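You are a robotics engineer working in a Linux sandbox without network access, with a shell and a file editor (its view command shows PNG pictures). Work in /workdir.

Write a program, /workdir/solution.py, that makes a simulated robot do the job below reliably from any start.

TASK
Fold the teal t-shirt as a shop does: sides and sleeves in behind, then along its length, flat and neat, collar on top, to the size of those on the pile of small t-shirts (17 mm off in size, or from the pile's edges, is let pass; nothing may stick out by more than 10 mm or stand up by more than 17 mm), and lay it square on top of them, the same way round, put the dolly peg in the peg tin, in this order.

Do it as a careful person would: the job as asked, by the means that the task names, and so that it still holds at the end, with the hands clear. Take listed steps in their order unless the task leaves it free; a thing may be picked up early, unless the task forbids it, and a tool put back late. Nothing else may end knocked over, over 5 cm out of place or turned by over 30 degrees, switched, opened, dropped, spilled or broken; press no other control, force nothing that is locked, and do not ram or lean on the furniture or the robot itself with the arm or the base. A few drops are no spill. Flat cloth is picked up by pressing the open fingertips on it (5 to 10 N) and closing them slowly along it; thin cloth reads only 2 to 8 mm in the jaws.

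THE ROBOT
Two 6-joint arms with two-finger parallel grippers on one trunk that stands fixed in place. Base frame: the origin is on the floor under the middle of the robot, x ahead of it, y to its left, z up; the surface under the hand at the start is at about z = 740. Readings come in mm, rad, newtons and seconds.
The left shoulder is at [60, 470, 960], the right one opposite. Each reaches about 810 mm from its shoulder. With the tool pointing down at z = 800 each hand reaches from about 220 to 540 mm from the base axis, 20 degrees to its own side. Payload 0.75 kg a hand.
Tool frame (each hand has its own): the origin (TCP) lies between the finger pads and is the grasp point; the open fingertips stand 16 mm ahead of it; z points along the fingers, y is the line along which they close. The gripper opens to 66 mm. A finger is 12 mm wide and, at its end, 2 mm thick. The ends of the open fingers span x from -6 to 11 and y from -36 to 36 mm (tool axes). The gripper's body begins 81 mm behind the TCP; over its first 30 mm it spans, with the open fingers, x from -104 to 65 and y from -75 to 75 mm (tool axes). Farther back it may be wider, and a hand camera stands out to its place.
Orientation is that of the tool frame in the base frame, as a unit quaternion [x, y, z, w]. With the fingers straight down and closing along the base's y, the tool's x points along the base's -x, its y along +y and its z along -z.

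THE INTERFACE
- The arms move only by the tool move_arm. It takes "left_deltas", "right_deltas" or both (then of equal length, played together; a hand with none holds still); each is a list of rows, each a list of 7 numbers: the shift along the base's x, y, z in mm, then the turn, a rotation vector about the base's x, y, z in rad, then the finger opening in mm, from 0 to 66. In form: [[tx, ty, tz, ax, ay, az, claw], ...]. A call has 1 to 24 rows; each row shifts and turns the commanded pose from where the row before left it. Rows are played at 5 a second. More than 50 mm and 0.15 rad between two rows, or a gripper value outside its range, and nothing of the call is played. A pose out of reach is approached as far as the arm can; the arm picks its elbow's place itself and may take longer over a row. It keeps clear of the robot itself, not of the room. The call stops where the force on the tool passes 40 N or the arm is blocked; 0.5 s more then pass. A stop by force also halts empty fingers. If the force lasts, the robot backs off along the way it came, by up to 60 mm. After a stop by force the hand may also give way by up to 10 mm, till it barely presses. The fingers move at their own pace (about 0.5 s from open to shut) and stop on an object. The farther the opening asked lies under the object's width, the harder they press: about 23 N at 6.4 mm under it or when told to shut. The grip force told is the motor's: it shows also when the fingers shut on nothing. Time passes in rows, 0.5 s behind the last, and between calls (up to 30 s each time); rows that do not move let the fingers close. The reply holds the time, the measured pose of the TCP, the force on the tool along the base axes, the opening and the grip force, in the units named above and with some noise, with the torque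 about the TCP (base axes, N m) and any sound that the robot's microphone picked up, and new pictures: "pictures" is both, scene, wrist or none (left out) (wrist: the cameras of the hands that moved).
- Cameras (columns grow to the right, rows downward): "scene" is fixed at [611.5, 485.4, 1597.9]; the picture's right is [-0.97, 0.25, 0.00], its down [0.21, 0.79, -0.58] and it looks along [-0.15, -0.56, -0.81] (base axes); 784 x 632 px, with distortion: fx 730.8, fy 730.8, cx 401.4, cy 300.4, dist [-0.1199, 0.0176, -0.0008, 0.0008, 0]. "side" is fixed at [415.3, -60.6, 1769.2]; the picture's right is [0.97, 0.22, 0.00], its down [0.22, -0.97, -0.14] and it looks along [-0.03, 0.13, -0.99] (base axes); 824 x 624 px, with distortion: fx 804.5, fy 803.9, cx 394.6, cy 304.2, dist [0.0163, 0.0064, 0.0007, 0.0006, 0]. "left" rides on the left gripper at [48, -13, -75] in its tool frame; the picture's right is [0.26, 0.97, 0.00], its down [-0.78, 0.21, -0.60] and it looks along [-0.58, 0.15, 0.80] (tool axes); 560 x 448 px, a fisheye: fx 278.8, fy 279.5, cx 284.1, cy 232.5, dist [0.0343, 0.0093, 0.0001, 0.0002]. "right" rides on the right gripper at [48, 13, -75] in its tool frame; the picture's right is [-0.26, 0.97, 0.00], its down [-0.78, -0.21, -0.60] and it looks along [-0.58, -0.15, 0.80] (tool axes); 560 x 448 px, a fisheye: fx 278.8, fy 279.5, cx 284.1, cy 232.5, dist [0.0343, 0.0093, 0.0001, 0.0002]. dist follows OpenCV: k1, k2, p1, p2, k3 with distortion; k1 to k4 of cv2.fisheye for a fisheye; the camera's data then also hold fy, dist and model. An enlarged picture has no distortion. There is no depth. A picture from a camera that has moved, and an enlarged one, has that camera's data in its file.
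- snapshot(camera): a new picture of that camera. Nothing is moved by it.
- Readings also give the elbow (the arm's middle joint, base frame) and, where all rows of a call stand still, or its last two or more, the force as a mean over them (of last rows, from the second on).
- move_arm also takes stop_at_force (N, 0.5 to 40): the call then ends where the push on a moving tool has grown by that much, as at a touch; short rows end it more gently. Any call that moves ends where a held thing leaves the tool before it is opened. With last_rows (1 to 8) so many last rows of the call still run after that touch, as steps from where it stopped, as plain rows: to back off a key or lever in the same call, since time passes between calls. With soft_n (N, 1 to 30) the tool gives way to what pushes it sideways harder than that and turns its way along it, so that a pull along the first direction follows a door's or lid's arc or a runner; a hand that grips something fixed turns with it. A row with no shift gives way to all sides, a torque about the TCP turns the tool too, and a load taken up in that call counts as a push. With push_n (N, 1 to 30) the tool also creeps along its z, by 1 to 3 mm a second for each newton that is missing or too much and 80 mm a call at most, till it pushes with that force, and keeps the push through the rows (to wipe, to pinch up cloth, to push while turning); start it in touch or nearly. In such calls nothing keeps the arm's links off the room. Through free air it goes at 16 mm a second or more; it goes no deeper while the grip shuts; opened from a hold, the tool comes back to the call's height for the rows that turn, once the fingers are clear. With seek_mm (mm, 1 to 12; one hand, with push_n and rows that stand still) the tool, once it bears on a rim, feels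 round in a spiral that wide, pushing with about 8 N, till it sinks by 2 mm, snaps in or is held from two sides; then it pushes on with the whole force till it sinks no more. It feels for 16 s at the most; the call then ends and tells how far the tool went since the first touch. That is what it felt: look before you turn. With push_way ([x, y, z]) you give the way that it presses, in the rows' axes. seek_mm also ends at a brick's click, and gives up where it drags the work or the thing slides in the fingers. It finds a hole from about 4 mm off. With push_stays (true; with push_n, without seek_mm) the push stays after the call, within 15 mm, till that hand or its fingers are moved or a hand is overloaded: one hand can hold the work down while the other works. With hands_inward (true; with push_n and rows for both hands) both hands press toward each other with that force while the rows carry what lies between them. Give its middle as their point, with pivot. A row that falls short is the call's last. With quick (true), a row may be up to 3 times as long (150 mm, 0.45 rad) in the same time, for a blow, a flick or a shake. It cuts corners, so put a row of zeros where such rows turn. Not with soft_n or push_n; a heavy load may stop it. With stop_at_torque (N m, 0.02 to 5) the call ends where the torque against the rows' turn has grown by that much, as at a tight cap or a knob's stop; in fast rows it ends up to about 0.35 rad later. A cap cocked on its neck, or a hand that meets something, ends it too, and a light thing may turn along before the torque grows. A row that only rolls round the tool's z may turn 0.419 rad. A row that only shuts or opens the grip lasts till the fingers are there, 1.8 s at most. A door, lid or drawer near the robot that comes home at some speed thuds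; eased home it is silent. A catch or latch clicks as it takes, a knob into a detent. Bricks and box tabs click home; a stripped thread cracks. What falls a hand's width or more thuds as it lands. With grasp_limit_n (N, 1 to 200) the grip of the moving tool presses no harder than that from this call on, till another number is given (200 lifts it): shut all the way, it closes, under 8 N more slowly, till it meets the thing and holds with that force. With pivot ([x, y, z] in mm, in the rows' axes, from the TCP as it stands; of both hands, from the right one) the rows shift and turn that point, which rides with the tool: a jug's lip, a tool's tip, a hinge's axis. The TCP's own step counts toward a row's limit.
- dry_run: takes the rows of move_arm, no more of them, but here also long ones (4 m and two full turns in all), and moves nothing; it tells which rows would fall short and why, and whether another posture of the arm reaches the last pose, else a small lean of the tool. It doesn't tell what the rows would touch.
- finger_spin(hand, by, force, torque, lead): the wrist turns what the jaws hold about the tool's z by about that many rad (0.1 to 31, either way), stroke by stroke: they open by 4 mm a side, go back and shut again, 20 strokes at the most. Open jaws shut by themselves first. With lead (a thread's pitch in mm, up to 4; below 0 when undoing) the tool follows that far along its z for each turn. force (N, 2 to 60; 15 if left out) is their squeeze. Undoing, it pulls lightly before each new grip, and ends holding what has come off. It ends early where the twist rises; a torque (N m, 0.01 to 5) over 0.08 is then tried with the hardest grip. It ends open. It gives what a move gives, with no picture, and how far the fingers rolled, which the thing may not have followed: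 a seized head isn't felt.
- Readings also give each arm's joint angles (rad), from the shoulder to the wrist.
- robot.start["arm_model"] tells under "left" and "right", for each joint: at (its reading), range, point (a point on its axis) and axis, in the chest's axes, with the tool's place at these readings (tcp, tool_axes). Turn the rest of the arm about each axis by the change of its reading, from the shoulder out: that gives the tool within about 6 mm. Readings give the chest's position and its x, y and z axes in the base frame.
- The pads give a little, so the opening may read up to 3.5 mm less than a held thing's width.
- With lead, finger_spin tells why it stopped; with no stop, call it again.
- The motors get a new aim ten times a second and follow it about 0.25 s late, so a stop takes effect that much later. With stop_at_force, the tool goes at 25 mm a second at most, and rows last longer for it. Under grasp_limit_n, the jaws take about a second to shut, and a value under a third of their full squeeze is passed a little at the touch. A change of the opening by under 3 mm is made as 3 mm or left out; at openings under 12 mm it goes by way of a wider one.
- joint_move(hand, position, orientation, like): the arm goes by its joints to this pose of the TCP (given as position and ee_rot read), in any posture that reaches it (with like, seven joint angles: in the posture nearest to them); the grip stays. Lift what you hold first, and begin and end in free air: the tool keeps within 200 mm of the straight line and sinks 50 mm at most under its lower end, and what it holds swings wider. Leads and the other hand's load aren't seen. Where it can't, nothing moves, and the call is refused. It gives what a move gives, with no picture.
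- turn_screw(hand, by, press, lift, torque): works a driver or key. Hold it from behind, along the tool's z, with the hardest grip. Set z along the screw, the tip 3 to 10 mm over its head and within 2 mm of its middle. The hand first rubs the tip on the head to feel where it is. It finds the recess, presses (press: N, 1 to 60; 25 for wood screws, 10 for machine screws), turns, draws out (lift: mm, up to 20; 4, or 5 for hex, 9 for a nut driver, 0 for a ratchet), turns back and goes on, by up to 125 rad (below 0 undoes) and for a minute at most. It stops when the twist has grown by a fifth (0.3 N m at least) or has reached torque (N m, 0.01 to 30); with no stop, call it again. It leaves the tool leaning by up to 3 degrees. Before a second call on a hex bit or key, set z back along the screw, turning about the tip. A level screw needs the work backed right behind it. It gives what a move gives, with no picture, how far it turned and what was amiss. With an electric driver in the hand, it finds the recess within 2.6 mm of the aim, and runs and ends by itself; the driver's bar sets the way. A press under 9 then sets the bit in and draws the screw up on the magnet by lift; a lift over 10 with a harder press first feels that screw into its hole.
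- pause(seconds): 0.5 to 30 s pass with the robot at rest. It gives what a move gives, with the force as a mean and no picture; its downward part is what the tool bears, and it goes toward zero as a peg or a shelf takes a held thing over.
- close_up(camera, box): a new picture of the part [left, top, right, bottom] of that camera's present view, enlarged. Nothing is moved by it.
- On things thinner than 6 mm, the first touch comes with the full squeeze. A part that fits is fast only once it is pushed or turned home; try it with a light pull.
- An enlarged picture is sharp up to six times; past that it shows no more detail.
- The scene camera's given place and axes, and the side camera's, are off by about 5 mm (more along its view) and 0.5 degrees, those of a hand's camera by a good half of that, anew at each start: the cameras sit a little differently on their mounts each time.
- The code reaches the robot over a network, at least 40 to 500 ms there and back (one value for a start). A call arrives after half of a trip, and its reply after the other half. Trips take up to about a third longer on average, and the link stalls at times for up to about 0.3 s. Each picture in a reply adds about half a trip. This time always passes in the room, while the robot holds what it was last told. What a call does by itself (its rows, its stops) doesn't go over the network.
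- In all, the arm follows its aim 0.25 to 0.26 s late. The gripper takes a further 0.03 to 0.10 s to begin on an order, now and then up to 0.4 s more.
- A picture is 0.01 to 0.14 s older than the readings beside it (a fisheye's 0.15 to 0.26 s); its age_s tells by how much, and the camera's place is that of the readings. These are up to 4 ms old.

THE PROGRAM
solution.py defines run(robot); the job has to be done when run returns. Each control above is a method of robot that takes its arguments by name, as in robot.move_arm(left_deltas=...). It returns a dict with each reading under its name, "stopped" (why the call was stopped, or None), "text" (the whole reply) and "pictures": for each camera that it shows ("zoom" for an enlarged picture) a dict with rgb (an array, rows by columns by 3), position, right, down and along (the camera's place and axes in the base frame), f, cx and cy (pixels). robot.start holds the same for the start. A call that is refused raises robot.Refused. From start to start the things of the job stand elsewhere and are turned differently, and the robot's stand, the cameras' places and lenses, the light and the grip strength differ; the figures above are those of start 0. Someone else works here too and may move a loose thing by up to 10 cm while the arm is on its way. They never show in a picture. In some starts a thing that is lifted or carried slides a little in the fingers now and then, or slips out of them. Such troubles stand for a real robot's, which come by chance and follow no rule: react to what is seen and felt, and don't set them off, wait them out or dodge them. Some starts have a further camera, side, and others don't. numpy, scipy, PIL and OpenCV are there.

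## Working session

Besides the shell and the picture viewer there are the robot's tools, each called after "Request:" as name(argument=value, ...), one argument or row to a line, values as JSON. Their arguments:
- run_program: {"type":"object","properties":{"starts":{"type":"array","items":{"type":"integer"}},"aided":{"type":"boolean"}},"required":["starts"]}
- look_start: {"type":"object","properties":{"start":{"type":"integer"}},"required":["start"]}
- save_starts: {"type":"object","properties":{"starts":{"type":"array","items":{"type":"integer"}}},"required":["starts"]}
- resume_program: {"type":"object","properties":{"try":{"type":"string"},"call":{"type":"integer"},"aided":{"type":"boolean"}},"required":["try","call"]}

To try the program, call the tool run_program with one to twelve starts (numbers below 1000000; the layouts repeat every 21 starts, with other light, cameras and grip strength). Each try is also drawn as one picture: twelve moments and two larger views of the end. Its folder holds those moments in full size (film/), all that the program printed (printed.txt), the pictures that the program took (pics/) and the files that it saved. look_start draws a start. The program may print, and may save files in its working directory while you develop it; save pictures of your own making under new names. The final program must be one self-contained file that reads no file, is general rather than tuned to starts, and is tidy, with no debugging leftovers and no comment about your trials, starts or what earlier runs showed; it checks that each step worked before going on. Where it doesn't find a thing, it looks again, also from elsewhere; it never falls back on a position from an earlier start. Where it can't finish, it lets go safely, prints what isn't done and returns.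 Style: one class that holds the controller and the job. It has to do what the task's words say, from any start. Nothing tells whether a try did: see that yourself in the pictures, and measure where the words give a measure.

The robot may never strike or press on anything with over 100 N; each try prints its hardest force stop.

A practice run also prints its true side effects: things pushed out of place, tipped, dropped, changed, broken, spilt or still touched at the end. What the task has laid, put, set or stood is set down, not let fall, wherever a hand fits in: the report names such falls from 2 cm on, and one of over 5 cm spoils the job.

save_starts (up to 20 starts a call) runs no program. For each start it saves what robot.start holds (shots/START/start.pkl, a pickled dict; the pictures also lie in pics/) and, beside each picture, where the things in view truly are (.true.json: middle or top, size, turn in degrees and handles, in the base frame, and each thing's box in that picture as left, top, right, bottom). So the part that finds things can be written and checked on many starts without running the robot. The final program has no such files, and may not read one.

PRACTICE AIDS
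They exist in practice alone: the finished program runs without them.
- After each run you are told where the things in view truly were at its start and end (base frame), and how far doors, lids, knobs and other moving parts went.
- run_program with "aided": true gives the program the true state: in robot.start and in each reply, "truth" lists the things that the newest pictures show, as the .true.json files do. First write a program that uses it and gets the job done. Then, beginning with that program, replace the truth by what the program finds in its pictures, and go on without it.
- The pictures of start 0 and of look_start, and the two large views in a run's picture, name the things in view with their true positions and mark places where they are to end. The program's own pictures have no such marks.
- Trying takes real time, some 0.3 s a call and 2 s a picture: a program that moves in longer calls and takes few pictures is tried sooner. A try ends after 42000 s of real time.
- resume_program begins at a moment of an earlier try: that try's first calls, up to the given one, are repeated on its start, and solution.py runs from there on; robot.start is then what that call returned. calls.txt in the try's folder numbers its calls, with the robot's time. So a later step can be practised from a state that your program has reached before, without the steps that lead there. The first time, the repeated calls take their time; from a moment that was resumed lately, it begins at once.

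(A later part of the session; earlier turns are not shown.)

```bash
cd /workdir; cat src/a_geometry.py src/b_vision.py
```

```text
"""Fold the teal t-shirt, lay it on the pile, then put the dolly peg in the peg tin.

Lengths are in mm and angles in rad, in the base frame. A hand pose is the array
[x, y, z, heading, tilt, roll, slant]: where the fingertips are, the way the hand leans, how far
it leans from straight down, its turn about the fingers, and its turn about their closing line.
"""
import re
from contextlib import suppress
from itertools import islice, permutations, product
from types import SimpleNamespace as Bag

import cv2
import numpy as np
from scipy import ndimage
from scipy.optimize import least_squares
from scipy.spatial.transform import Rotation

HANDS = ("left", "right")
SIDE = {"left": 1.0, "right": -1.0}
TABLE = 740.0

# The arm: links, joint axes, and how its soft joints lag (degrees; plain, and per unit of load).
SHOULDER = {hand: np.array([60.0, 470.0 * SIDE[hand], 960.0]) for hand in HANDS}
UPPER_ARM, FOREARM, WRIST, FINGERTIP = 305.9, 300.0, 199.7, 16.0
JOINT_AXES = (2, 1, 1, 0, 1, 0)
TOOL_AXES = np.array([[0.0, 0, 1], [0, 1, 0], [-1, 0, 0]])
SAG = np.radians([0, -1.28, -0.35, 0, -0.5, 0])
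FRICTION = np.radians([0.22, 0.54, 0.13, 0.22, 0.28, 0.25])
LOAD_FRICTION = np.radians([0, 0.66, 0.81, 0, 0.3, 0])

# The front top edge of the trunk, which is wider than the table.
TRUNK = np.array([160.0, 0, 840])
# Balls (x, y, z, radius in tool axes) that cover a gripper with its brackets.
GRIPPER = np.array([
    [2, 0, 0, 22], [0, -18, -35, 32], [0, 18, -35, 32], [0, -50, -92, 36], [0, 50, -92, 36],
    [45, 0, -90, 36], [-60, 0, -105, 34], [-104, 0, -118, 44], [0, 0, -130, 50], [0, 0, -190, 50]], float)
# Outline of one finger as its camera sees it (tool axes, y from the finger's inner face).
FINGER = np.array([
    [-5, -1, 17], [-5, 3, 17], [8, -1, 17], [26, -4, -62], [22, 46, -70], [-20, -3, -70],
    [-12, 50, -44], [-12, 30, -24], [14, 46, -38]], float)
# The right hand's camera, from the fingertips (tool axes), and the roll at which it looks back under a leaning hand.
RIGHT_CAMERA, CAMERA_DOWN = np.array([48.0, 13, -91]), 2.8

# The top view of the table: row = x, column = y.
CELL = 2.0
GRID = np.stack(np.meshgrid(np.arange(100, 960, CELL), np.arange(-960, 620, CELL), indexing="ij"), -1)


def vec(*values):
    return np.array(values, float)


def norm(v):
    return np.linalg.norm(v, axis=-1)


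def unit(v):
    return np.asarray(v, float) / max(norm(v), 1e-9)


def bearing(v):
    return np.arctan2(v[..., 1], v[..., 0])


def way(angle):
    return np.stack([np.cos(angle), np.sin(angle)], -1)


def left_of(v):
    return vec(-v[1], v[0])


def wrap(angle, period=2 * np.pi):
    return (angle + period / 2) % period - period / 2


def turn(axis, angle):
    """Rotation matrix about the x (0), y (1) or z (2) axis."""
    m, i, j = np.eye(3), (axis + 1) % 3, (axis + 2) % 3
    m[i, i] = m[j, j] = np.cos(angle)
    m[j, i], m[i, j] = np.sin(angle), -np.sin(angle)
    return m


def place(points, at):
    """Points of a thing's own frame, moved to at = (x, y, turn)."""
    out = np.array(points, float)
    out[..., :2] = out[..., :2] @ turn(2, at[2])[:2, :2].T + at[:2]
    return out


def place_all(points, places):
    """Points of a thing's own frame at each of many places."""
    x, y = np.asarray(points, float).T[:2, :, None]
    return places[:, None, :2] + x * way(places[:, 2:]) + y * way(places[:, 2:] + np.pi / 2)


def unplace(points, at):
    return (np.asarray(points, float) - at[:2]) @ turn(2, at[2])[:2, :2]


def make_pose(tip, heading=0.0, tilt=0.0, roll=0.0, slant=0.0):
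    return vec(*tip, heading, tilt, roll, slant)


def raised(z):
    """The change of a pose that lifts it by z."""
    return make_pose((0, 0, z))


def tool_frame(pose):
    axes = turn(2, pose[3]) @ turn(1, np.pi - pose[4]) @ turn(2, pose[5]) @ turn(1, -pose[6])
    return pose[:3] - FINGERTIP * axes[:, 2], axes


def arm_chain(hand, q):
    """Forward kinematics: the TCP, the tool's axes, and each joint's axis and place."""
    frame, point, axes, points = np.eye(3), SHOULDER[hand], [], []
    for axis, length, angle in zip(JOINT_AXES, (0, UPPER_ARM, FOREARM, 0, WRIST, 0), q):
        axes.append(frame[:, axis])
        points.append(point)
        frame = frame @ turn(axis, angle)
        point = point + frame[:, 0] * length
    return point, frame @ TOOL_AXES, np.array(axes), np.array(points)


def arm_joints(hand, tcp, axes):
    """Inverse kinematics, elbow up."""
    w = tcp - WRIST * axes[:, 2] - SHOULDER[hand]
    d = np.clip(norm(w), 50, UPPER_ARM + FOREARM - 0.01)
    lift = np.arccos((UPPER_ARM ** 2 + d * d - FOREARM ** 2) / (2 * UPPER_ARM * d))
    bend = np.arccos((d * d - UPPER_ARM ** 2 - FOREARM ** 2) / (2 * UPPER_ARM * FOREARM))
    base, pitch = bearing(w), -np.arctan2(w[2], norm(w[:2])) - lift
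    m = (turn(2, base) @ turn(1, pitch + bend)).T @ axes @ TOOL_AXES.T
    return vec(base, pitch, bend, np.arctan2(m[1, 0], -m[2, 0]), np.arccos(np.clip(m[0, 0], -1, 1)),
               np.arctan2(m[0, 1], m[0, 2]))


def reachable(hand, pose, bend=0.4):
    """Whether a pose keeps the elbow bent by so much, the joints in their ranges and the gripper off the trunk."""
    tcp, axes = tool_frame(pose)
    q = arm_joints(hand, tcp, axes)
    if not (bend < q[2] < 2.7 and -3.0 < q[1] < -0.23 and abs(q[3]) < 2.4 and 0.33 < q[4] < 2.06 and abs(q[5]) < 2.9):
        return False
    beyond = np.maximum(tcp + GRIPPER[:, :3] @ axes.T - TRUNK, 0)
    return (np.hypot(beyond[:, 0], beyond[:, 2]) - GRIPPER[:, 3]).min() > 25


def joint_lag(hand, q, going):
    """How far the command has to lead each joint, for the ways (-1 to 1) in which they last moved."""
    tcp, _, axes, points = arm_chain(hand, q)
    load = np.zeros(6)
    for mass, at, last in ((1.03, points[2], 1), (0.68, points[3], 2), (1.0, tcp, 5)):
        load[:last + 1] -= mass * np.cross(axes, at - points)[:last + 1, 2] / 1000
    return SAG * load + going * (FRICTION + LOAD_FRICTION * abs(load))


def outward(hand, point):
    """The bearing of a point from the hand's shoulder."""
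    return bearing(point[..., :2] - SHOULDER[hand][:2])


def holding(grasp, at, skew=0.0):
    """The pose of a grasp (given in a thing's own frame) on the thing at a place, or None if it is out of reach."""
    if norm(at[:2] - SHOULDER[grasp.hand][:2]) > 680 + 200 * grasp.tilt:
        return None
    tip = place(grasp.tip, at)
    home = outward(grasp.hand, tip)
    pose = make_pose(tip, home + wrap(at[2] + grasp.heading + skew - home), grasp.tilt)
    return pose if abs(pose[3] - home) < 2.2 and reachable(grasp.hand, pose) else None


def edge_pose(at, tip, tilt, twist=0.0, slant=0.0):
    """A pose that holds an edge which runs along a frame's x; the fingers tilt toward its y and slant toward its x."""
    return make_pose(place(tip, at), at[2] + np.pi / 2 + twist, tilt, np.pi / 2, slant)


def opened(pose, opening):
    """The pose in which the lower of two open fingertips is where the shut ones are in this pose."""
    across = tool_frame(pose)[1][:, 1]
    return pose + make_pose(across * np.sign(across[2]) * opening / 2)


def in_reach(pose, stiffness, bend=0.45):
    """The nearest pose that the right hand reaches: drawn in, or tilted, a rad counting as so many mm."""
    inward = -way(outward("right", pose))
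    changes = sorted(product(np.arange(0, 260, 8), np.arange(-1.2, 1.21, 0.06)), key=lambda c: c[0] + stiffness * abs(c[1]))
    poses = (pose + make_pose((*back * inward, 0), tilt=tilt) for back, tilt in changes)
    return next((near for near in poses if abs(near[4]) < 1.35 and reachable("right", near, bend)), pose)


def arm_balls(hand, tcp, axes):
    """Middles and radii of balls that cover an arm."""
    shoulder, elbow, wrist = arm_chain(hand, arm_joints(hand, tcp, axes))[3][1:4]
    links = np.vstack([np.linspace(wrist, elbow, 7), np.linspace(elbow, shoulder, 7)])
    return np.vstack([tcp + GRIPPER[:, :3] @ axes.T, links]), np.r_[GRIPPER[:, 3], [45.0] * 14]


def balls_gap(a, b):
    return (norm(a[0][:, None] - b[0]) - a[1][:, None] - b[1]).min()


def clearance(poses):
    """The gap between the two arms in these poses."""
    return balls_gap(*(arm_balls(hand, *tool_frame(poses[hand])) for hand in HANDS))


def pose_options(hand, tip, heading, tilt):
    """The poses with the fingertips at tip that the arm reaches, best first: near a heading and tilt, the elbow bent."""
    home = outward(hand, tip)
    heading = home + wrap(heading - home)
    steepest = np.interp(tip[2] - TABLE, (5, 110, 300), (0.84, 1.2, 1.6))
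    leans = np.array(list(product([heading, *(home + np.arange(-2.1, 2.2, 0.14))],
                                  [min(tilt, steepest), *np.arange(steepest, -0.1, -0.06)])))
    along = np.c_[np.sin(leans[:, 1:]) * way(leans[:, 0]), -np.cos(leans[:, 1])]
    stretch = norm(tip - (WRIST + FINGERTIP) * along - SHOULDER[hand])
    costs = (leans - (heading, tilt)) ** 2 @ (1, 0.6) + (np.maximum(stretch - 560, 0) / 50) ** 2
    for i in np.argsort(costs):
        pose = make_pose(tip, *leans[i])
        if stretch[i] < 600 and reachable(hand, pose):
            yield Bag(pose=pose, cost=costs[i], balls=arm_balls(hand, *tool_frame(pose)))


def poses_at(tips, likes):
    """For each hand a pose at its tip, near its liked (heading, tilt), the hands clear of each other; or None."""
    for count in (1, 12, 70, 250):
        options = [list(islice(pose_options(hand, tips[hand], *likes[hand]), count)) for hand in tips]
        for choice in sorted(product(*options), key=lambda choice: sum(option.cost for option in choice)):
            if len(choice) == 1 or balls_gap(choice[0].balls, choice[1].balls) > 18:
                return {hand: option.pose for hand, option in zip(tips, choice)}
    return None


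def project(view, points):
    """Pixels of points in a view; far outside the picture where the camera cannot see them."""
    p = (points - view.position) @ view.axes
    r = np.hypot(p[..., 0], p[..., 1]) + 1e-9
    k = view.dist
    if view.fisheye:
        t = np.arctan2(r, p[..., 2])
        flat = p[..., :2] * (t * (1 + t * t * (k[0] + t * t * (k[1] + t * t * (k[2] + t * t * k[3])))) / r)[..., None]
        hidden = t > 2.0
    else:
        flat = p[..., :2] / np.maximum(p[..., 2:], 1e-3)
        x, y = flat[..., 0], flat[..., 1]
        s = np.minimum(x * x + y * y, 2.0)
        flat = flat * (1 + s * (k[0] + s * (k[1] + s * k[4])))[..., None] + np.stack(
            [2 * k[2] * x * y + k[3] * (s + 2 * x * x), k[2] * (s + 2 * y * y) + 2 * k[3] * x * y], -1)
        hidden = s > 1.5
    return np.where(hidden[..., None], -1e4, flat * view.focal + view.centre)


def ground(view, pixels, z):
    """Where the rays through some pixels meet the height z."""
    m = (np.asarray(pixels, float).reshape(-1, 1, 2) - view.centre) / view.focal
    undo = cv2.fisheye.undistortPoints if view.fisheye else cv2.undistortPoints
    rays = np.c_[undo(m, np.eye(3), view.dist)[:, 0], np.ones(len(m))] @ view.axes.T
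    return (view.position + rays * ((z - view.position[2]) / np.minimum(rays[:, 2], -1e-3))[:, None])[:, :2]


def from_above(view, image, z, grid=GRID):
    """An image of a view, drawn on the grid at the height z."""
    uv = project(view, np.dstack([grid, np.full(grid.shape[:2], z)])).astype(np.float32)
    return cv2.remap(image.astype(np.float32), uv[..., 0], uv[..., 1], cv2.INTER_LINEAR)


def cells(points):
    """Grid (column, row) of table points."""
    return ((np.asarray(points)[..., :2] - GRID[0, 0]) / CELL)[..., ::-1]


def sample(image, points):
    at = np.moveaxis(cells(points)[..., ::-1], -1, 0)
    return ndimage.map_coordinates(np.asarray(image, np.float32), at, order=1, mode="nearest")


def draw(polygon):
    mask = np.zeros(GRID.shape[:2], np.uint8)
    return cv2.fillPoly(mask, [np.int32(cells(polygon) * 16)], 1, shift=4) > 0


def depth_in(mask):
    """Distance to the mask's border, positive inside."""
    inside, outside = (cv2.distanceTransform(np.uint8(m), cv2.DIST_L2, 5).clip(0, 1000) for m in (mask, ~mask))
    return CELL * np.where(mask, inside - 0.5, 0.5 - outside)


def largest(mask):
    count, labels, stats, _ = cv2.connectedComponentsWithStats(np.uint8(mask), connectivity=4)
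    return labels == 1 + stats[1:, cv2.CC_STAT_AREA].argmax() if count > 1 else mask


def outline(mask):
    """The border of a mask as table points, counterclockwise, one for each cell's length."""
    line = max(cv2.findContours(np.uint8(mask), cv2.RETR_EXTERNAL, cv2.CHAIN_APPROX_NONE)[0], key=len)[:, 0]
    line = ndimage.gaussian_filter1d(line[:, ::-1] * CELL + GRID[0, 0], 1.0, axis=0, mode="wrap")
    line = line if cv2.contourArea(np.float32(line), True) > 0 else line[::-1]
    run = np.r_[0, np.cumsum(norm(np.diff(line, axis=0)))]
    return np.stack([np.interp(np.arange(0, run[-1], CELL), run, c) for c in line.T], -1)


def border(polygon):
    ends = zip(polygon, np.roll(polygon, -1, axis=0))
    return np.vstack([np.linspace(a, b, int(norm(b - a) / 6), endpoint=False) for a, b in ends])


def settle(depth, points, at):
    """The place near at where the points lie best on a mask's border, given the depth in that mask."""
    return least_squares(lambda at: sample(depth, place(points, at)), at, loss="soft_l1", f_scale=2,
                         x_scale=(1, 1, 0.01), max_nfev=60).x


def colour_masks(rgb, white):
    """Which pixels show what, by their colour against the table's."""
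    light = cv2.GaussianBlur(rgb, (0, 0), 0.7).astype(np.float32) / np.float32(white)
    hue, sat, val = cv2.split(cv2.cvtColor(light, cv2.COLOR_RGB2HSV))
    level = np.percentile(val, 97)
    return Bag(
        teal=(hue > 150) & (hue < 215) & (sat > 0.27) & (val > 0.04 * level),
        tin=((hue < 14) | (hue > 340)) & (sat > 0.42) & (val > 0.1 * level),
        pile=(hue > 14) & (hue < 34) & (sat > 0.45) & (val > 0.25 * level),
        peg=(hue > 22) & (hue < 52) & (sat > 0.2) & (val > 0.3 * level),
        duck=(hue > 38) & (hue < 75) & (sat > 0.35) & (val > 0.25 * level),
        ink=(hue > 38) & (hue <= 150) & (sat > 0.27) & (val > 0.25 * level),
        dark=(sat < 0.45) & (val < 0.3 * level), val=val / level)


def mirrored(half):
    """A whole outline from its left half."""
    half = np.array(half, float)
    return np.vstack([half, half[::-1] * vec(1, -1)])


def rounded_box(length, width, radius, heights):
    ring = [vec(length / 2 - radius, width / 2 - radius) * np.sign(way(a)) + radius * way(a)
            for a in np.arange(0.01, 6.28, np.pi / 8)]
    return np.array([[*p, TABLE + z] for z in heights for p in ring])


# The solid things: points on their skin (long side along x), and the height of their middle.
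PILE_TOP, PILE_SIZE = TABLE + 62, vec(226, 186)
FOLDED = mirrored([(97, 0), (101, 32), (108, 50), (89, 89), (-10, 89), (-98, 83), (-106, 72), (-109, 0)])
NECKLINE = vec(100, 0) - vec(57, 55) * way(np.linspace(-1.1, 1.1, 15))
THINGS = {
    "tin": Bag(skin=np.vstack([rounded_box(149, 99, 19, (6, 49)), rounded_box(140, 90, 15, (1,))]), z=TABLE + 25),
    "peg": Bag(skin=np.vstack([rounded_box(107, 15, 6, (7,)), rounded_box(100, 8, 3, (1, 14))]), z=TABLE + 7),
    "pile": Bag(skin=np.array([[*p, z] for p in FOLDED for z in (PILE_TOP - 11, PILE_TOP - 4)]), z=PILE_TOP - 8)}
SPOKES = np.array([way(a) for a in np.arange(6) * np.pi / 6])


def extent(pixels):
    """Middle and half width of a blob along each spoke."""
    along = pixels @ SPOKES.T
    return np.array([along.max(0) + along.min(0), along.max(0) - along.min(0)]) / 2


def sightings(view, name):
    """The blobs of a view that could be the thing, each with its rough place and whether it is wholly seen."""
    thing, found = THINGS[name], []
    count, labels, stats, _ = cv2.connectedComponentsWithStats(np.uint8(getattr(view.masks, name)))
    for label in 1 + np.flatnonzero(stats[1:, cv2.CC_STAT_AREA] > 40):
        blob = np.uint8(labels == label)
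        ring = cv2.dilate(blob, np.ones((7, 7))) > blob
        hull = cv2.convexHull(cv2.findNonZero(blob))[:, 0].astype(float)
        spots = ground(view, hull, thing.z)
        if spots[:, 0].min() < 120 or abs(spots).max() > 960 or blob.sum() < 0.45 * cv2.contourArea(np.float32(hull)):
            continue
        centre = vec(*cv2.minAreaRect(np.float32(spots))[0])
        seen = extent(hull) + [[0], [0.5]]
        turns = np.arange(0, 2 * np.pi if name == "pile" else np.pi, 0.05)
        misfit = [abs(extent(project(view, place(thing.skin, vec(*centre, a))))[1] - seen[1]).mean() for a in turns]
        whole = view.free[ring].all() and view.masks.dark[ring].mean() < 0.3
        if min(misfit) < 1 + (0.13 if whole or name == "peg" else 0.3) * seen[1].mean():
            found.append(Bag(view=view, seen=seen, whole=whole, at=vec(*centre, turns[np.argmin(misfit)])))
    return found


def sighting_error(sighting, name, at):
    model = extent(project(sighting.view, place(THINGS[name].skin, at)))
    return ((model - sighting.seen) * [[0.6], [0.25]]).ravel()


def agreeing(found, within):
    """The biggest group of sightings that tell the same place."""
    groups = [[b for b in found if norm(a.at[:2] - b.at[:2]) < within] for a in found]
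    return max(groups, key=lambda g: len({id(s.view) for s in g}), default=[])


def sharpness(view):
    """How well a view shows each cell of the table: better from near and from straight above."""
    ray = np.dstack([GRID, np.full(GRID.shape[:2], TABLE)]) - view.position
    return ray[..., 2] ** 2 / (ray * ray).sum(-1) ** 2


def table_room(views, used):
    """Each cell's distance from the table's near edges: long straight steps in brightness around the used cells."""
    inside = GRID[used].mean(0)
    slope, total = 0, 1e-12
    for view in views:
        m = view.masks
        plain = view.free & (cv2.dilate(np.uint8(m.teal | m.tin | m.duck), np.ones((5, 5))) == 0)
        weight = cv2.erode(np.uint8(from_above(view, plain, TABLE) > 0.99), np.ones((9, 9))) * sharpness(view)
        shade = cv2.GaussianBlur(np.log(from_above(view, m.val, TABLE) + 0.15), (0, 0), 1.5)
        slope = slope + np.dstack(np.gradient(shade)) * weight[..., None]
        total = total + weight
    slope = slope / total[..., None]
    steep = (norm(slope) > 0.006) & (GRID[..., 0] > 200)
    points, slope = GRID[steep] - inside, slope[steep]

    def edge(angle):
        square = -slope @ way(angle) > 0.9 * norm(slope)
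        reach = np.int32(np.clip(points[square] @ way(angle) / CELL, 0, 599))
        length = CELL * np.bincount(reach, np.minimum(norm(slope[square]) / 0.015, 1), 600)
        length[:int(((GRID[used] - inside) @ way(angle)).max() / CELL) - 10] = 0
        strong = np.flatnonzero(length > max(260, 0.5 * length.max()))
        return length.max(), (strong[0] + length[strong[0]:strong[0] + 8].argmax()) * CELL if len(strong) else 2000

    skew = max(np.radians(np.arange(-60, 60, 0.7)), key=lambda a: edge(a + np.pi)[0] + edge(a + np.pi / 2)[0])
    rooms = [edge(skew + a)[1] - (GRID - inside) @ way(skew + a) for a in np.arange(1, 4) * np.pi / 2]
    return np.minimum(np.min(rooms, axis=0), GRID[..., 0] - 200)


def cloth_pixels(view):
    """The pixels that show the shirt, its print included."""
    teal = view.masks.teal & view.free
    whole = ndimage.binary_fill_holes(teal)
    labels = cv2.connectedComponents(np.uint8(view.masks.ink & view.free))[1]
    for label in np.unique(labels[cv2.dilate(np.uint8(teal), np.ones((5, 5))) > 0])[1:]:
        blob = np.uint8(labels == label)
        if teal[cv2.dilate(blob, np.ones((7, 7))) > cv2.dilate(blob, np.ones((3, 3)))].mean() > 0.4:
            whole |= cv2.dilate(blob, np.ones((3, 3))) > 0
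    return ndimage.binary_fill_holes(whole)


def cloth_map(views, z=TABLE + 4, carve=40):
    """The shirt from above, as the best views of each cell show it; the others cut up to carve mm off its rim."""
    votes, duck = np.zeros((2, *GRID.shape[:2]))
    seen, bare = np.zeros((2, *GRID.shape[:2]), bool)
    for view in views:
        pixels = cloth_pixels(view)
        sees = from_above(view, view.free & (pixels | ~view.masks.dark), z) > 0.99
        vote = sees * (from_above(view, cv2.GaussianBlur(np.float32(pixels), (0, 0), 0.6), z) - 0.5)
        votes += vote * sharpness(view) ** 2
        duck = np.maximum(duck, from_above(view, view.masks.duck & pixels, z))
        seen |= sees
        bare |= vote < 0
    cloth = (votes > 0) & ~(bare & (depth_in(votes > 0) < carve))
    mask = largest(cv2.morphologyEx(np.uint8(cloth), cv2.MORPH_OPEN, np.ones((3, 3))) > 0)
    area = mask.sum() * CELL ** 2
    if area < 6000:
        return None
    mask = ndimage.binary_fill_holes(mask)
    rim = cv2.dilate(np.uint8(mask), np.ones((5, 5))) > mask
    return Bag(mask=mask, area=area, centre=GRID[mask].mean(0), outline=outline(mask), depth=depth_in(mask),
               duck=GRID[mask & (duck > 0.5)], hidden=1 - seen[rim].mean(), views=views)
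```

```bash
cd /workdir; cat src/b_wshirt.py src/c_control.py
```

```text
# The shirt in its own frame: the origin in the middle of the hem, x toward the collar.
HALF_WIDTH, LENGTH, HALF_FOLDED, FOLDED_LENGTH = 156.0, 428.0, 91.0, 231.0
SIDE_OUT = [(0, 0), (0, HALF_WIDTH), (245, HALF_WIDTH), (226, 182), (298, 234), (385, 135), (LENGTH, 48), (LENGTH - 9, 0)]
SIDE_IN = [(0, 0), (0, HALF_FOLDED), (406, HALF_FOLDED), (LENGTH, 48), (LENGTH - 9, 0)]
SHIRT, STRIP = mirrored(SIDE_OUT), mirrored(SIDE_IN)
HALF_DONE = np.vstack([SIDE_IN, SHIRT[len(SIDE_OUT):]])
# Its corners from the left shoulder round to the right one: the way each points, and between which x it lies.
RING = [(0.7, (360, 410)), (1.5, (250, 340)), (2.36, (-50, 60)), (-2.36, (-50, 60)), (-1.5, (250, 340)), (-0.7, (360, 410))]
QUARTERS = np.array([(1, 1), (1, -1), (-1, -1), (-1, 1)], float)
# The folded shirt follows a stroke only after so much of it, and drifts by so much besides.
STROKE_SLACK, STROKE_DRIFT = 11.0, vec(2, -5)


def corners(cloth, radius=28):
    """The outline's convex corners, each with the way it points and how sharp it is (0 straight, 0.5 square)."""
    disc = np.array([r * way(a) for r in np.linspace(0.3, 1, 4) * radius for a in np.arange(24) * np.pi / 12])
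    covered = sample(cloth.mask, cloth.outline[:, None] + disc)
    sharp = 1 - 2 * covered.mean(1)
    peaks = np.flatnonzero((sharp == ndimage.maximum_filter1d(sharp, 21, mode="wrap")) & (sharp > 0.12))
    return [Bag(index=i, point=cloth.outline[i], out=-unit(covered[i] @ disc), sharp=sharp[i]) for i in peaks]


def left_first(ends):
    return sorted(ends, key=lambda end: -end.point[1])


def edges(cloth):
    """The stretches of the outline from corner to corner, counterclockwise, each with the doubt that it is the hem."""
    found = []
    for first, second in permutations(corners(cloth), 2):
        span = second.point - first.point
        line = np.roll(cloth.outline, -first.index, axis=0) - first.point
        end = (second.index - first.index) % len(line)
        bulge = abs(line[:end] @ left_of(unit(span))).max()
        steps = np.array([20, 45, 70])
        sides = np.vstack([line[-steps], line[(end + steps) % len(line)] - span])
        slants = wrap(bearing(sides) - bearing(span) - np.pi / 2)
        doubt = ((norm(span) - 303) / 28) ** 2 + (bulge / 24) ** 2 + np.log1p((slants / 0.45) ** 2).sum() / 1.5
        found.append(Bag(ends=(first, second), length=norm(span), doubt=doubt))
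    return found


def lie(cloth, shape, at):
    """How the cloth lies against a shape: the shape's place, their overlap, and the cloth's bounds in that frame."""
    at = settle(cloth.depth, border(shape), at)
    mask, local = draw(place(shape, at)), unplace(cloth.outline, at)
    return Bag(at=at, overlap=(mask & cloth.mask).sum() / (mask | cloth.mask).sum(), low=local.min(0), high=local.max(0))


def best_lie(cloth):
    """How the cloth lies against the shape of the open shirt, at the turn that fits best."""
    starts = (vec(*(cloth.centre - 222 * way(angle)), angle) for angle in np.arange(-6, 6) * np.pi / 6)
    return max((lie(cloth, SHIRT, at) for at in starts), key=lambda fit: fit.overlap)


def sleeve_area(cloth, at):
    """How much cloth lies beside the body, on the side where it is less."""
    x, y = unplace(GRID[cloth.mask], at).T
    return min(((x > 190) & (y * side > HALF_WIDTH - 6)).sum() for side in (1, -1)) * CELL ** 2


def side_edge(cloth, at, side, start, end):
    """The straight line y(x), in a frame, along one side of the cloth between two values of x."""
    x, y = unplace(cloth.outline, at).T
    along = (x > start) & (x < end) & (y * side > 0)
    return np.poly1d(np.polyfit(x[along], y[along], 1))


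def neck(cloth, at):
    """The y, in a frame, of the middle between the two high points beside the collar."""
    x, y = unplace(cloth.outline, at).T
    return max(np.arange(-30, 31), key=lambda middle: sum(x[abs(y - middle - side) < 4].max(initial=0) for side in (50, -50)))


def squared(cloth, at, start, end):
    """A folded shirt in the frame midway between a stretch of its sides: its bounds, and its width there."""
    left, right = (side_edge(cloth, at, side, start, end) for side in (1, -1))
    middle = (left + right) / 2
    at = vec(*place(vec(0, middle(0)), at), at[2] + np.arctan(middle[1]))
    local = unplace(cloth.outline, at)
    return Bag(at=at, low=local.min(0), high=local.max(0), width=(left - right)((start + end) / 2))


def corner_offsets(cloth, at, goal):
    """How far the folded shirt's corners lie from their places at a goal; what sticks out of it counts half."""
    points, local = QUARTERS * vec(90, 80), unplace(cloth.outline, goal)
    offsets = unplace(place(points, at), goal) - points
    return offsets + ((local.min(0) + local.max(0)) / 2 - offsets.mean(0)) / 2


def smoothing_stroke(offsets):
    """Start and end of a stroke that draws out the corner which falls most short of its place; None if none does."""
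    short = np.maximum(-offsets * QUARTERS, 0)
    worst = norm(short).argmax()
    if norm(short[worst]) < 5:
        return None
    pull = 0.6 * short[worst] * QUARTERS[worst] - 0.4 * offsets[worst]
    stroke = unit(pull) * min(0.9 * norm(pull) + STROKE_SLACK, 45) - STROKE_DRIFT
    end = QUARTERS[worst] * vec(62, 50) + stroke * min(0.5, 20 / norm(stroke))
    return end - stroke, end


# Poses of the right hand (the left one mirrors them): out of the way, and three that overlook the table.
REST = (300, -470, 1080, 0, 0, 0)
ACROSS = (460, -215, 1160, 0.8, 0.43, 2.0)
OVER = (378, -185, 1140, 0.5, 0.1, -1.45)
WIDE = (400, -556, 1210, 0.5, 0.25, 1.7)
# Close looks at the solid things: distance, and heading off the arm's own.
CLOSE_LOOKS = {"tin": ((230, 0.0),), "peg": ((200, 0.9), (110, 0.0)), "pile": ((340, 0.8), (340, 0.0))}
# Where they can be gripped (place in their own frame, the jaws' lie, a penalty), and what the jaws then read.
GRASPS = {"peg": [(0, 0, 2, 0, 0)],
          "tin": [(x, y, 28, 0, abs(x) / 150) for x in (-35, 0, 35) for y in (-49, 49)]
          + [(x, y, 28, np.pi / 2, 0.4 + abs(y) / 100) for x in (-74, 74) for y in (-22, 0, 22)]}
GRIPPED = {"peg": (8, 19), "tin": (0.6, 7)}
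# Where the peg fits into the tin: how far beside its middle, and how much turned.
BERTHS = [(0, 0), (0, -0.3), (0, 0.3), (0, -0.6), (0, 0.6), (-18, 0), (18, 0)]
# The height from which the shirt hangs free, and the one at which it is let go.
HANG, LOW = 440.0, 8.0
# A fold: how far outside the wanted edge its crease is aimed, at the sleeve, at the hem's corner, and across the shirt.
SLEEVE_CREASE, CORNER_CREASE, CROSS_CREASE = 12.0, 4.0, 14.0
# How far ahead the folded shirt is taken up; the jaws reach so far over its edge, so far from its collar end.
PICK_DISTANCE, SCOOP, SCOOP_FROM_COLLAR = 490.0, 36.0, 104.0
# The fingertips' way up from that edge (y, height, tilt), and their way over the pile (x, y, height, tilt, twist):
# they sweep the hanging shirt across it, which tucks the free sleeve under, and then lay it back over that sleeve.
LIFT = [(40, 22, 0.45), (54, 50, 0.1), (81, 85, 0), (116, 135, 0), (96, 270, 0)]
APPROACH = (0, 170, 214, -0.2, 0)
SWEEP = [(-9, -60, 204, -0.2, 0.11), (-15, -128, 172, -0.2, 0.11)]
LAY_BACK = [(-5, -109, 130, -0.4, 0.11), (6, -45, 99, -0.9, 0.04), (3, 20, 58, -1.2, -0.04), (0, 62, 15, -1.25, -0.06),
            (0, 52, 13, -1.25, -0.06)]
# Where the shirt on the pile is stretched by opening the fingers on it, and where it is patted flat.
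STRETCHES = [(0, -62), (0, -25), (0, 45), (0, -66)]
PATS = [(x, side * y) for x, side, ys in ((66, 1, 5), (30, -1, 4), (-2, 1, 5), (-38, -1, 4), (-72, 1, 5))
        for y in 35 * (np.arange(ys) - (ys - 1) / 2)]
# How often the shirt is laid on the pile at most.
LAY_ATTEMPTS = 3
# Under this area the shirt is a heap; over so many cells of its print, it lies face up.
HEAP_AREA, DUCK_CELLS = 55000, 30
# What must be clear for the folding, about the middle of the hem.
WORK_AREA = mirrored([(-70, 0), (-70, 250), (320, 270), (440, 150), (460, 0)])


class Unfinished(Exception):
    """A step of the job could not be done."""


class ShirtFolder:
    """The controller and the job."""

    def __init__(self, robot):
        self.robot, self.reply = robot, robot.start
        # What the calibration finds. A hand: six joint offsets, then the turn and shift of its camera.
        self.errors = {"left": np.zeros(12), "right": np.zeros(12), "scene": np.zeros(6), "side": np.zeros(6)}
        self.white, self.things, self.homes, self.arms = {}, {}, {}, {}
        self.room, self.cloth, self.bench = None, None, vec(300, 0, 0)
        self.last_held = np.zeros((2, 2))
        for hand in HANDS:
            self.arms[hand] = Bag(grip=66, floor=TABLE + 4)
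            self.take_stock(hand, [self.own(hand, REST)])

    # ---- Readings

    def measured(self, hand):
        return vec(*self.reply[hand + "_position"]), Rotation.from_quat(self.reply[hand + "_ee_rot"]).as_matrix()

    def joints(self, hand):
        return arm_joints(hand, *self.measured(hand))

    def gap(self, hand):
        return self.reply[hand + "_finger_gap"]

    def tip(self, hand):
        """Where the fingertips truly are."""
        tcp, axes = arm_chain(hand, self.joints(hand) + self.errors[hand][:6])[:2]
        return tcp + FINGERTIP * axes[:, 2]

    def actual(self, hand, like):
        """The pose that the hand is in, with the roll and the slant of the pose like."""
        axes = self.measured(hand)[1] @ turn(1, like[6]) @ turn(2, -like[5])
        tip = self.tip(hand)
        heading = like[3] + wrap(bearing(axes[:, 1]) - np.pi / 2 - like[3])
        return make_pose(tip, heading, np.arctan2(axes[:2, 2] @ way(heading), -axes[2, 2]), *like[5:])

    # ---- Motion

    @staticmethod
    def between(hand, start, goal, share):
        """A pose on the way; leaning otherwise, or drawn in, where it would be out of reach."""
        pose = start + (goal - start) * share
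        for extra in sorted(np.arange(-6, 15) * np.copysign(0.04, np.cos(pose[3] - outward(hand, pose))), key=abs):
            leaning = pose + make_pose((0, 0, 0), tilt=extra)
            if share == 1 or reachable(hand, leaning, 0.3):
                return leaning
        tcp, axes = tool_frame(pose)
        stretch = tcp - WRIST * axes[:, 2] - SHOULDER[hand]
        return pose - make_pose(unit(stretch) * max(norm(stretch) - 597, 0))

    def aim(self, hand, pose):
        """The command that brings the hand to a pose, allowing for sag and friction."""
        arm = self.arms[hand]
        q = arm_joints(hand, *tool_frame(pose)) - self.errors[hand][:6]
        arm.going = np.clip(arm.going + (q - arm.q) / 0.004, -1, 1)
        arm.q = q
        lead = q + joint_lag(hand, q, arm.going)
        lead[2] = max(lead[2], 0.16)
        return arm_chain(hand, lead)[:2]

    def move(self, plan, step=45.0):
        """Play a plan: for each hand that moves, equally many stops, each a pose or (pose, opening).

        A pose of None stays where the hand is. Returns whether the whole plan was played.
        """
        stops = {hand: [s if isinstance(s, tuple) else (s, None) for s in plan[hand]] for hand in plan}
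        rows = {hand: [] for hand in plan}
        for leg in zip(*stops.values()):
            start = {hand: self.arms[hand].pose for hand in plan}
            goal = {hand: start[hand] if pose is None else pose for hand, (pose, _) in zip(plan, leg)}
            grips = {hand: (self.arms[hand].grip, self.arms[hand].grip if grip is None else grip)
                     for hand, (_, grip) in zip(plan, leg)}
            count = max(max(norm((goal[h] - start[h])[:3]) / step, norm((goal[h] - start[h])[3:]) / 0.13) for h in plan)
            for share in np.linspace(0, 1, max(2, int(np.ceil(count)) + 1))[1:]:
                poses = {hand: self.between(hand, start[hand], goal[hand], share) for hand in plan}
                shifts = {}
                for hand, pose in poses.items():
                    arm = self.arms[hand]
                    tcp, axes = self.aim(hand, pose)
                    shifts[hand] = np.r_[tcp - arm.command[0], Rotation.from_matrix(axes @ arm.command[1].T).as_rotvec()]
                    arm.command, arm.pose, arm.grip = (tcp, axes), pose, grips[hand][1]
                parts = max(1, *(int(np.ceil(max(norm(s[:3]) / 49.5, norm(s[3:]) / 0.149))) for s in shifts.values()))
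                for hand, shift in shifts.items():
                    arm = Bag(**vars(self.arms[hand]))
                    rows[hand] += [Bag(deltas=[*map(float, shift / parts), float(arm.grip)], arm=arm, whole=parts == 1)] * parts
        total = len(rows[next(iter(plan))])
        size = int(np.ceil(total / np.ceil(total / 24)))
        return all(self.play({hand: rows[hand][first:first + size] for hand in plan}) for first in range(0, total, size))

    def play(self, rows):
        """Send one call's rows. Returns whether all were played; if not, keeps track of where they ended."""
        self.reply = self.robot.move_arm(**{hand + "_deltas": [row.deltas for row in rows[hand]] for hand in rows})
        cut = re.search(r"out of reach.*?row (\d+)", self.reply["text"])
        if not (self.reply["stopped"] or "out of reach" in self.reply["text"]):
            return True
        for hand in rows:
            last = rows[hand][:int(cut[1])][-1] if cut and not self.reply["stopped"] else None
            short = re.search(hand + r" hand out of reach(?:.*short by ([\d.]+) mm and ([\d.]+) rad)?", self.reply["text"])
            if last and last.whole and (not short or (short[1] and float(short[1]) <= 8 and float(short[2]) < 0.04)):
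                self.arms[hand] = Bag(**{**vars(last.arm), "doubt": 5.0})
            else:
                self.take_stock(hand, [row.arm.pose for row in rows[hand]])
        return False

    def take_stock(self, hand, poses):
        """Guess the command from the readings, as after a move along these poses that was cut short."""
        arm = self.arms[hand]
        arm.pose = self.actual(hand, min(poses, key=lambda p: norm(p[:3] - self.tip(hand))))
        arm.q, arm.going, arm.doubt = self.joints(hand), np.zeros(6), 5.0
        arm.command = arm_chain(hand, arm.q + joint_lag(hand, arm.q, arm.going))[:2]

    def learn(self, hand):
        """In free air, how far the hand is off tells where its command truly is."""
        arm = self.arms[hand]
        share = arm.doubt / (arm.doubt + 1)
        (tcp, axes), (meant, meant_axes) = self.measured(hand), arm_chain(hand, arm.q)[:2]
        twist = Rotation.from_matrix(axes @ meant_axes.T) ** share
        arm.command = arm.command[0] + share * (tcp - meant), twist.as_matrix() @ arm.command[1]
        arm.doubt = share + 0.02

    # ---- Cameras

    def view(self, name, picture=None):
        """A picture with its camera's data and its colour masks."""
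        if picture is None:
            picture = self.robot.snapshot(camera=name)["pictures"][name]
        u, _, v = np.linalg.svd(np.column_stack([picture["right"], picture["down"], picture["along"]]))
        view = Bag(name=name, rgb=picture["rgb"], given=(vec(*picture["position"]), u @ v),
                   focal=vec(picture["f"], picture.get("fy", picture["f"])), centre=vec(picture["cx"], picture["cy"]),
                   fisheye=picture.get("model") == "fisheye", dist=vec(*picture.get("dist", [0] * 5)))
        free = np.zeros(view.rgb.shape[:2], np.uint8)
        free[2:-2, 2:-2] = 1
        if name in HANDS:
            tcp, axes = self.measured(name)
            view.q = self.joints(name)
            view.position, view.axes = view.given
            view.given = (view.position - tcp) @ axes, axes.T @ view.axes
            free &= cv2.circle(np.zeros_like(free), np.int32(view.centre).tolist(), 310, 1, -1)
            for side in (1, -1):
                finger = (FINGER + vec(0, self.gap(name) / 2, 0)) * vec(1, side, 1)
                edges = np.linspace(finger[:, None], finger[None], 6).reshape(-1, 3)
                cv2.fillConvexPoly(free, cv2.convexHull(np.int32(project(view, tcp + edges @ axes.T))), 0)
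            free = cv2.erode(free, np.ones((7, 7)))
        self.orient(view, self.errors)
        for hand in set(HANDS) - {name}:
            middles, radii = arm_balls(hand, *self.measured(hand))
            for pixel, size in zip(project(view, middles), 1.35 * radii / norm(middles - view.position)):
                cv2.circle(free, np.int32(pixel).tolist(), int(size * view.focal[0]), 0, -1)
        view.free = free > 0
        if name not in self.white:
            self.white[name] = self.table_colour(view)
        view.masks = colour_masks(view.rgb, self.white[name])
        return view

    @staticmethod
    def table_colour(view):
        rgb = view.rgb[view.free].astype(float)
        high, low = rgb.max(1), rgb.min(1)
        pale = (high > 0.7 * np.percentile(high, 95)) & (high - low < 0.3 * high)
        return np.median(rgb[pale], axis=0)

    @staticmethod
    def orient(view, errors):
        """Set a view's true place and axes from the calibration."""
        error, (position, axes) = errors[view.name], view.given
        position, axes = position + error[-3:], axes @ cv2.Rodrigues(error[-6:-3].copy())[0]
        if view.name in HANDS:
            tcp, tool = arm_chain(view.name, view.q + error[:6])[:2]
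            position, axes = tcp + tool @ position, tool @ axes
        view.position, view.axes = position, axes

    def calibrate(self, views):
        """Find the errors of arms and cameras, and the solid things' places, from how all views agree."""
        found = {name: agreeing([s for view in views for s in sightings(view, name)], 70) for name in THINGS}
        rough = {name: max(group, key=lambda s: (s.whole, s.seen[1].mean())).at for name, group in found.items() if group}
        found = {name: [s for s in found[name] if s.whole] for name in rough}
        spread = np.r_[np.tile(np.r_[0.02, 0.025, 0.025, 0.045, 0.04, 0.045, [0.005] * 3, [2.0] * 3], 2),
                       np.tile(np.r_[[0.007] * 3, [4.0] * 3], 2)]

        def unpack(x):
            errors = dict(zip(self.errors, np.split(x[:36] * spread, (12, 24, 30))))
            return errors, dict(zip(found, x[36:].reshape(-1, 3) * vec(10, 10, 0.1)))

        def misfit(x):
            errors, places = unpack(x)
            for view in views:
                self.orient(view, errors)
            misses = [sighting_error(s, name, places[name]) for name in found for s in found[name]]
            return np.concatenate([x[:36], 0.05 * (x - start)[36:], *misses])

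        start = np.concatenate([np.zeros(36), *(at / vec(10, 10, 0.1) for at in rough.values())])
        fit = least_squares(misfit, start, loss="soft_l1", max_nfev=40, diff_step=1e-4)
        fit = least_squares(misfit, fit.x, loss="cauchy", f_scale=1.5, max_nfev=20, diff_step=1e-4)
        misfit(fit.x)
        self.errors, self.things = unpack(fit.x)
```

```bash
cd /workdir; cat src/d_things.py
```

```text
    # ---- Looking

    @staticmethod
    def own(hand, pose):
        """A pose of the right hand, mirrored for the left."""
        return vec(*pose, 0) * (vec(1, -1, 1, -1, 1, -1, 1) if hand == "left" else 1)

    def route(self, goals, grip, height=TABLE + 130):
        """A plan that takes empty hands over the things to these poses, one after the other if they would meet."""
        plan = {}
        for hand, goal in goals.items():
            up, over = self.arms[hand].pose.copy(), goal.copy()
            up[2], over[2] = max(up[2], height), max(over[2], height)
            plan[hand] = [up, (over, grip), goal]
        for first in (None, *HANDS):
            ways = {h: [self.between(h, plan[h][0], plan[h][1][0], np.clip(2 * t - (h != first), 0, 1) if first else t)
                        for t in np.linspace(0.1, 0.9, 9)] for h in plan}
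            if len(plan) < 2 or min(clearance(dict(zip(ways, poses))) for poses in zip(*ways.values())) > 5:
                break
        if first:
            plan = {h: [p[0], p[1], None, p[2]] if h == first else [p[0], None, p[1], p[2]] for h, p in plan.items()}
        return plan

    def travel(self, goals, grip=None):
        """Take empty hands to these poses, and the other hand out of their way. Returns whether they got there."""
        goals = dict(goals)
        for hand in HANDS:
            if hand not in goals and (self.arms[hand].pose[1] * SIDE[hand] < 400 or self.arms[hand].pose[2] < 1000):
                goals[hand] = self.own(hand, REST)
        for _ in range(2):
            if not goals or self.move(self.route(goals, grip)):
                for hand in goals:
                    self.learn(hand)
                return True
            for hand in goals:
                self.retreat(hand)
        return False

    def retreat(self, hand):
        """After a move that was cut short, bring an empty hand back to its rest by its joints."""
        if self.tip(hand)[2] < TABLE + 120:
            self.move({hand: [self.arms[hand].pose + raised(90)]})
        tcp, axes = tool_frame(self.own(hand, REST))
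        with suppress(self.robot.Refused):
            self.reply = self.robot.joint_move(hand=hand, position=tcp.tolist(), like=self.robot.start[hand + "_joint angles"],
                                               orientation=Rotation.from_matrix(axes).as_quat().tolist())
            self.take_stock(hand, [self.own(hand, REST)])

    def look_from(self, goals):
        self.travel(goals, 66)
        return [self.view(hand) for hand in goals]

    def look_at(self, hand, point, distance, aside=0.0):
        """A view of a point, with the fingers aimed at it from a distance; None if it is too far off."""
        heading = outward(hand, point) + aside
        for tilt in np.arange(0.1, 1.0, 0.05):
            pose = make_pose(point + distance * vec(*(-np.sin(tilt) * way(heading)), np.cos(tilt)), heading, tilt)
            if reachable(hand, pose, 0.6):
                return self.look_from({hand: pose})[0]
        return None

    def survey(self):
        """Look the table over, calibrate, and find the table's edges and the things on it."""
        self.travel({}, 66)
        views = [self.view(name) for name in self.robot.start["pictures"] if name not in HANDS]
        for pose in (WIDE, ACROSS, OVER):
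            views += self.look_from({hand: self.own(hand, pose) for hand in HANDS})
        self.calibrate(views)
        for hand, names in (("left", ("tin", "peg")), ("right", ("peg", "tin", "pile"))):
            for name in names:
                if name in self.things:
                    point = vec(*self.things[name][:2], THINGS[name].z)
                    views += [self.look_at(hand, point, *how) for how in CLOSE_LOOKS[name]]
        views = [view for view in views if view]
        self.calibrate(views)
        cloth = cloth_map(views[:8])
        if cloth is None:
            raise Unfinished("the teal t-shirt is not in sight")
        self.cloth = cloth
        self.room = table_room(views, self.keep_out() < 0)
        for name in THINGS:
            if name not in self.things:
                self.locate(name)

    def nearer_hand(self, point):
        return min(HANDS, key=lambda hand: norm(point[:2] - SHOULDER[hand][:2]))

    def sight(self, name, views):
        """Take a thing's place from the views, if they show it. Returns whether they show all of it."""
        found = [s for view in views if view for s in sightings(view, name) if sample(self.room, s.at[None, :2])[0] > -20]
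        if not found:
            return False
        best = max(found, key=lambda s: (s.whole, s.seen[1].mean()))
        at = best.at
        if best.whole:
            at = least_squares(lambda at: sighting_error(best, name, at), at, x_scale=(10, 10, 0.1)).x
        before = self.things.get(name, at)[2]
        self.things[name] = vec(*at[:2], before + wrap(at[2] - before, np.pi))
        return best.whole

    def locate(self, name, hand=None):
        """Look at a thing from close by; where it is not where it was, search the table for it."""
        distance, searches = CLOSE_LOOKS[name][-1][0], [OVER, WIDE, ACROSS]
        for attempt in range(12):
            before = self.things.get(name)
            if before is not None:
                point = vec(*before[:2], THINGS[name].z)
                eye = hand if hand and attempt < 6 else self.nearer_hand(point)
                view = self.look_at(eye, point, distance + 30 * (attempt // 3), (0, 0.6, -0.6)[attempt % 3])
                if self.sight(name, [view]) and norm(self.things[name][:2] - before[:2]) < 35:
                    return self.things[name]
            if self.things.get(name) is before:
                self.sight(name, self.look_from({h: self.own(h, searches[attempt % 3]) for h in HANDS}))
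        raise Unfinished(f"the {name} cannot be found")

    # ---- The tin and the peg

    def keep_out(self, without=None):
        """Distance of each cell from the other things on the table."""
        taken = self.cloth.mask.copy() if self.cloth else np.zeros(GRID.shape[:2], bool)
        for name, at in self.things.items():
            if name != without:
                taken |= draw(cv2.convexHull(np.float32(place(THINGS[name].skin, at)[:, :2]))[:, 0])
        return -depth_in(taken)

    def free_places(self, name, room, toward, pull):
        """Places (x, y, turn) where the thing stands on the table, best first: with most room, and near a point."""
        spots = GRID[::10, ::10].reshape(-1, 2)
        spots = spots[np.min([norm(spots - SHOULDER[hand][:2]) for hand in HANDS], axis=0) < 800]
        room, skin = np.minimum(room, self.keep_out(name) - 35), THINGS[name].skin[:16, :2]
        places, scores = [], []
        for angle in np.arange(12) * np.pi / 12:
            points = spots[:, None] + place(skin, vec(0, 0, angle))
            stands = sample(self.room, points).min(1) > 10
            places.append(np.c_[spots, np.full(len(spots), angle)][stands])
            scores.append((np.minimum(sample(room, points).min(1), 60) - pull * norm(spots - toward))[stands])
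        best = np.vstack(places)[np.argsort(-np.concatenate(scores))[:1500]]
        return [at + vec(0, 0, half) for at in best for half in (0, np.pi)]

    def carrying(self, name, start, goals, hands=HANDS):
        """How one hand can take the thing at start and set it down level at the first goal that allows it."""
        grasps = []
        for hand in hands:
            for x, y, z, along, penalty in GRASPS[name]:
                for heading, skew, tilt in product(along + vec(0, np.pi), (0, -0.25, 0.25), np.arange(0, 0.85, 0.1)):
                    grasp = Bag(hand=hand, tip=vec(x, y, TABLE + z), heading=heading, tilt=tilt)
                    grasp.take = holding(grasp, start, skew)
                    if grasp.take is not None:
                        grasp.cost = penalty + tilt + 3 * abs(skew) + 0.3 * abs(grasp.take[3] - outward(hand, grasp.take))
                        grasps.append(grasp)
        grasps.sort(key=lambda grasp: grasp.cost)
        for goal in goals:
            for grasp in grasps:
                grasp.put, grasp.goal = holding(grasp, goal), goal
                if grasp.put is not None:
                    return grasp
        return None

    def carry(self, name, grasp, rise=0.0):
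        """Take the thing and set it down rise above the table. Returns whether it was held all the way."""
        hand, (low, high) = grasp.hand, GRIPPED[name]
        take, put = (pose + raised(self.arms[hand].floor - TABLE - 2) for pose in (grasp.take, grasp.put))
        self.travel({hand: take + raised(45)}, 36)
        if not (self.move({hand: [take, (None, 0)]}, step=15) and low < self.gap(hand) < high):
            self.let_go(hand, take[2])
            return False
        self.homes.setdefault(name, self.things[name])
        held = unplace(place(THINGS[name].skin, self.things[name])[:, :2], take[[0, 1, 3]])
        swept = np.vstack([place(held, pose[[0, 1, 3]]) for pose in np.linspace(take, put, 25)[1:]])
        lift = raised(14 if sample(self.keep_out(name), swept).min() > 5 else 70 if rise else 110)
        if not (self.move({hand: [take + lift, put + lift]}, step=35) and self.gap(hand) > low):
            self.things[name] = vec(*self.tip(hand)[:2], self.things[name][2] + self.arms[hand].pose[3] - take[3])
            self.let_go(hand, take[2] + rise)
            return False
        self.things[name] = grasp.goal
        self.let_go(hand, put[2] + rise)
        return True

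    def let_go(self, hand, z):
        """Lower what the hand may still hold to the height z, open, and rise."""
        pose = self.arms[hand].pose.copy()
        if self.gap(hand) > 0.7:
            pose[2] = z
            self.move({hand: [pose]}, step=12)
        self.move({hand: [(None, min(self.gap(hand) + 13, 40)), pose + raised(65)]}, step=25)

    def bring(self, name, goals, rise=0.0):
        """One try at bringing the thing to one of the goals; if no hand can, to where both hands reach it."""
        at = self.locate(name)
        grasp = self.carrying(name, at, goals)
        if grasp is None:
            relays = self.free_places(name, self.room, vec(370, 0), 0.25)[:300]
            grasp, rise = self.carrying(name, at, (relay for relay in relays if self.carrying(name, relay, goals[:20]))), 0.0
        if grasp is None:
            raise Unfinished(f"the {name} is out of reach")
        if grasp.hand != self.nearer_hand(at):
            grasp = self.carrying(name, self.locate(name, grasp.hand), [grasp.goal], [grasp.hand])
        return grasp is not None and self.carry(name, grasp, rise)

    def well_in_reach(self, name, at):
        """Whether the thing could be taken up again from this place, even if it were pushed a little farther."""
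        hand = self.nearer_hand(at)
        pushed = at + vec(*(35 * way(outward(hand, at))), 0)
        return self.carrying(name, pushed, [pushed], [hand]) is not None

    def clear_away(self, name):
        """Set the thing aside if it lies where the shirt is to be folded."""
        away = -depth_in(draw(place(WORK_AREA, self.bench)) | self.way_to_pile())
        goals = self.free_places(name, np.minimum(away, 2 * self.room), vec(560, 400), 0.06)
        goals = list(islice((at for at in goals if self.well_in_reach(name, at)), 200)) or goals
        enough = min(0, sample(away, place(THINGS[name].skin, goals[-1])).min()) - 12
        for _ in range(7):
            if sample(away, place(THINGS[name].skin, self.things[name])).min() > enough:
                return
            self.bring(name, goals)
            self.locate(name)
        raise Unfinished(f"the {name} could not be set aside")

    def way_to_pile(self):
        """The cells over which the heap and the pile travel to the bench."""
        ends = np.vstack([self.cloth.outline, place(FOLDED * 1.3, self.things["pile"]), place(STRIP, self.bench)])
        return draw(cv2.convexHull(np.float32(ends))[:, 0])

    def put_tin_back(self):
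        """Bring the tin back to where it stood; a little nearer if that is at the end of the arm's reach."""
        if "tin" not in self.homes:
            return
        home = self.homes["tin"]
        toward = SHOULDER[self.nearer_hand(home)][:2] - home[:2]
        home = home + vec(*(unit(toward) * np.clip(norm(toward) - 675, 0, 20)), 0)
        for _ in range(7):
            at = self.locate("tin")
            if norm(at[:2] - home[:2]) < 20 and abs(wrap(at[2] - home[2])) < 0.3:
                return
            self.bring("tin", [home + vec(0, 0, skew) for skew in (0, -0.2, 0.2)])
        raise Unfinished("the tin could not be put back")

    def peg_in_tin(self):
        """Whether the peg is seen on the tin's floor."""
        hand = self.nearer_hand(self.things["tin"])
        floor = draw(place(rounded_box(144, 94, 15, (0,)), self.locate("tin", hand)))
        view = self.view(hand)
        return (from_above(view, view.masks.peg & view.free, TABLE + 10)[floor] > 0.5).sum() * CELL ** 2 > 450

    def put_peg_in_tin(self):
        for _ in range(7):
            if self.peg_in_tin():
                return
            tin = self.things["tin"]
            self.bring("peg", [vec(*place(vec(0, aside), tin), tin[2] + skew + half) for aside, skew in BERTHS
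                               for half in (0, np.pi)], 5)
        raise Unfinished("the peg is not in the tin")
```

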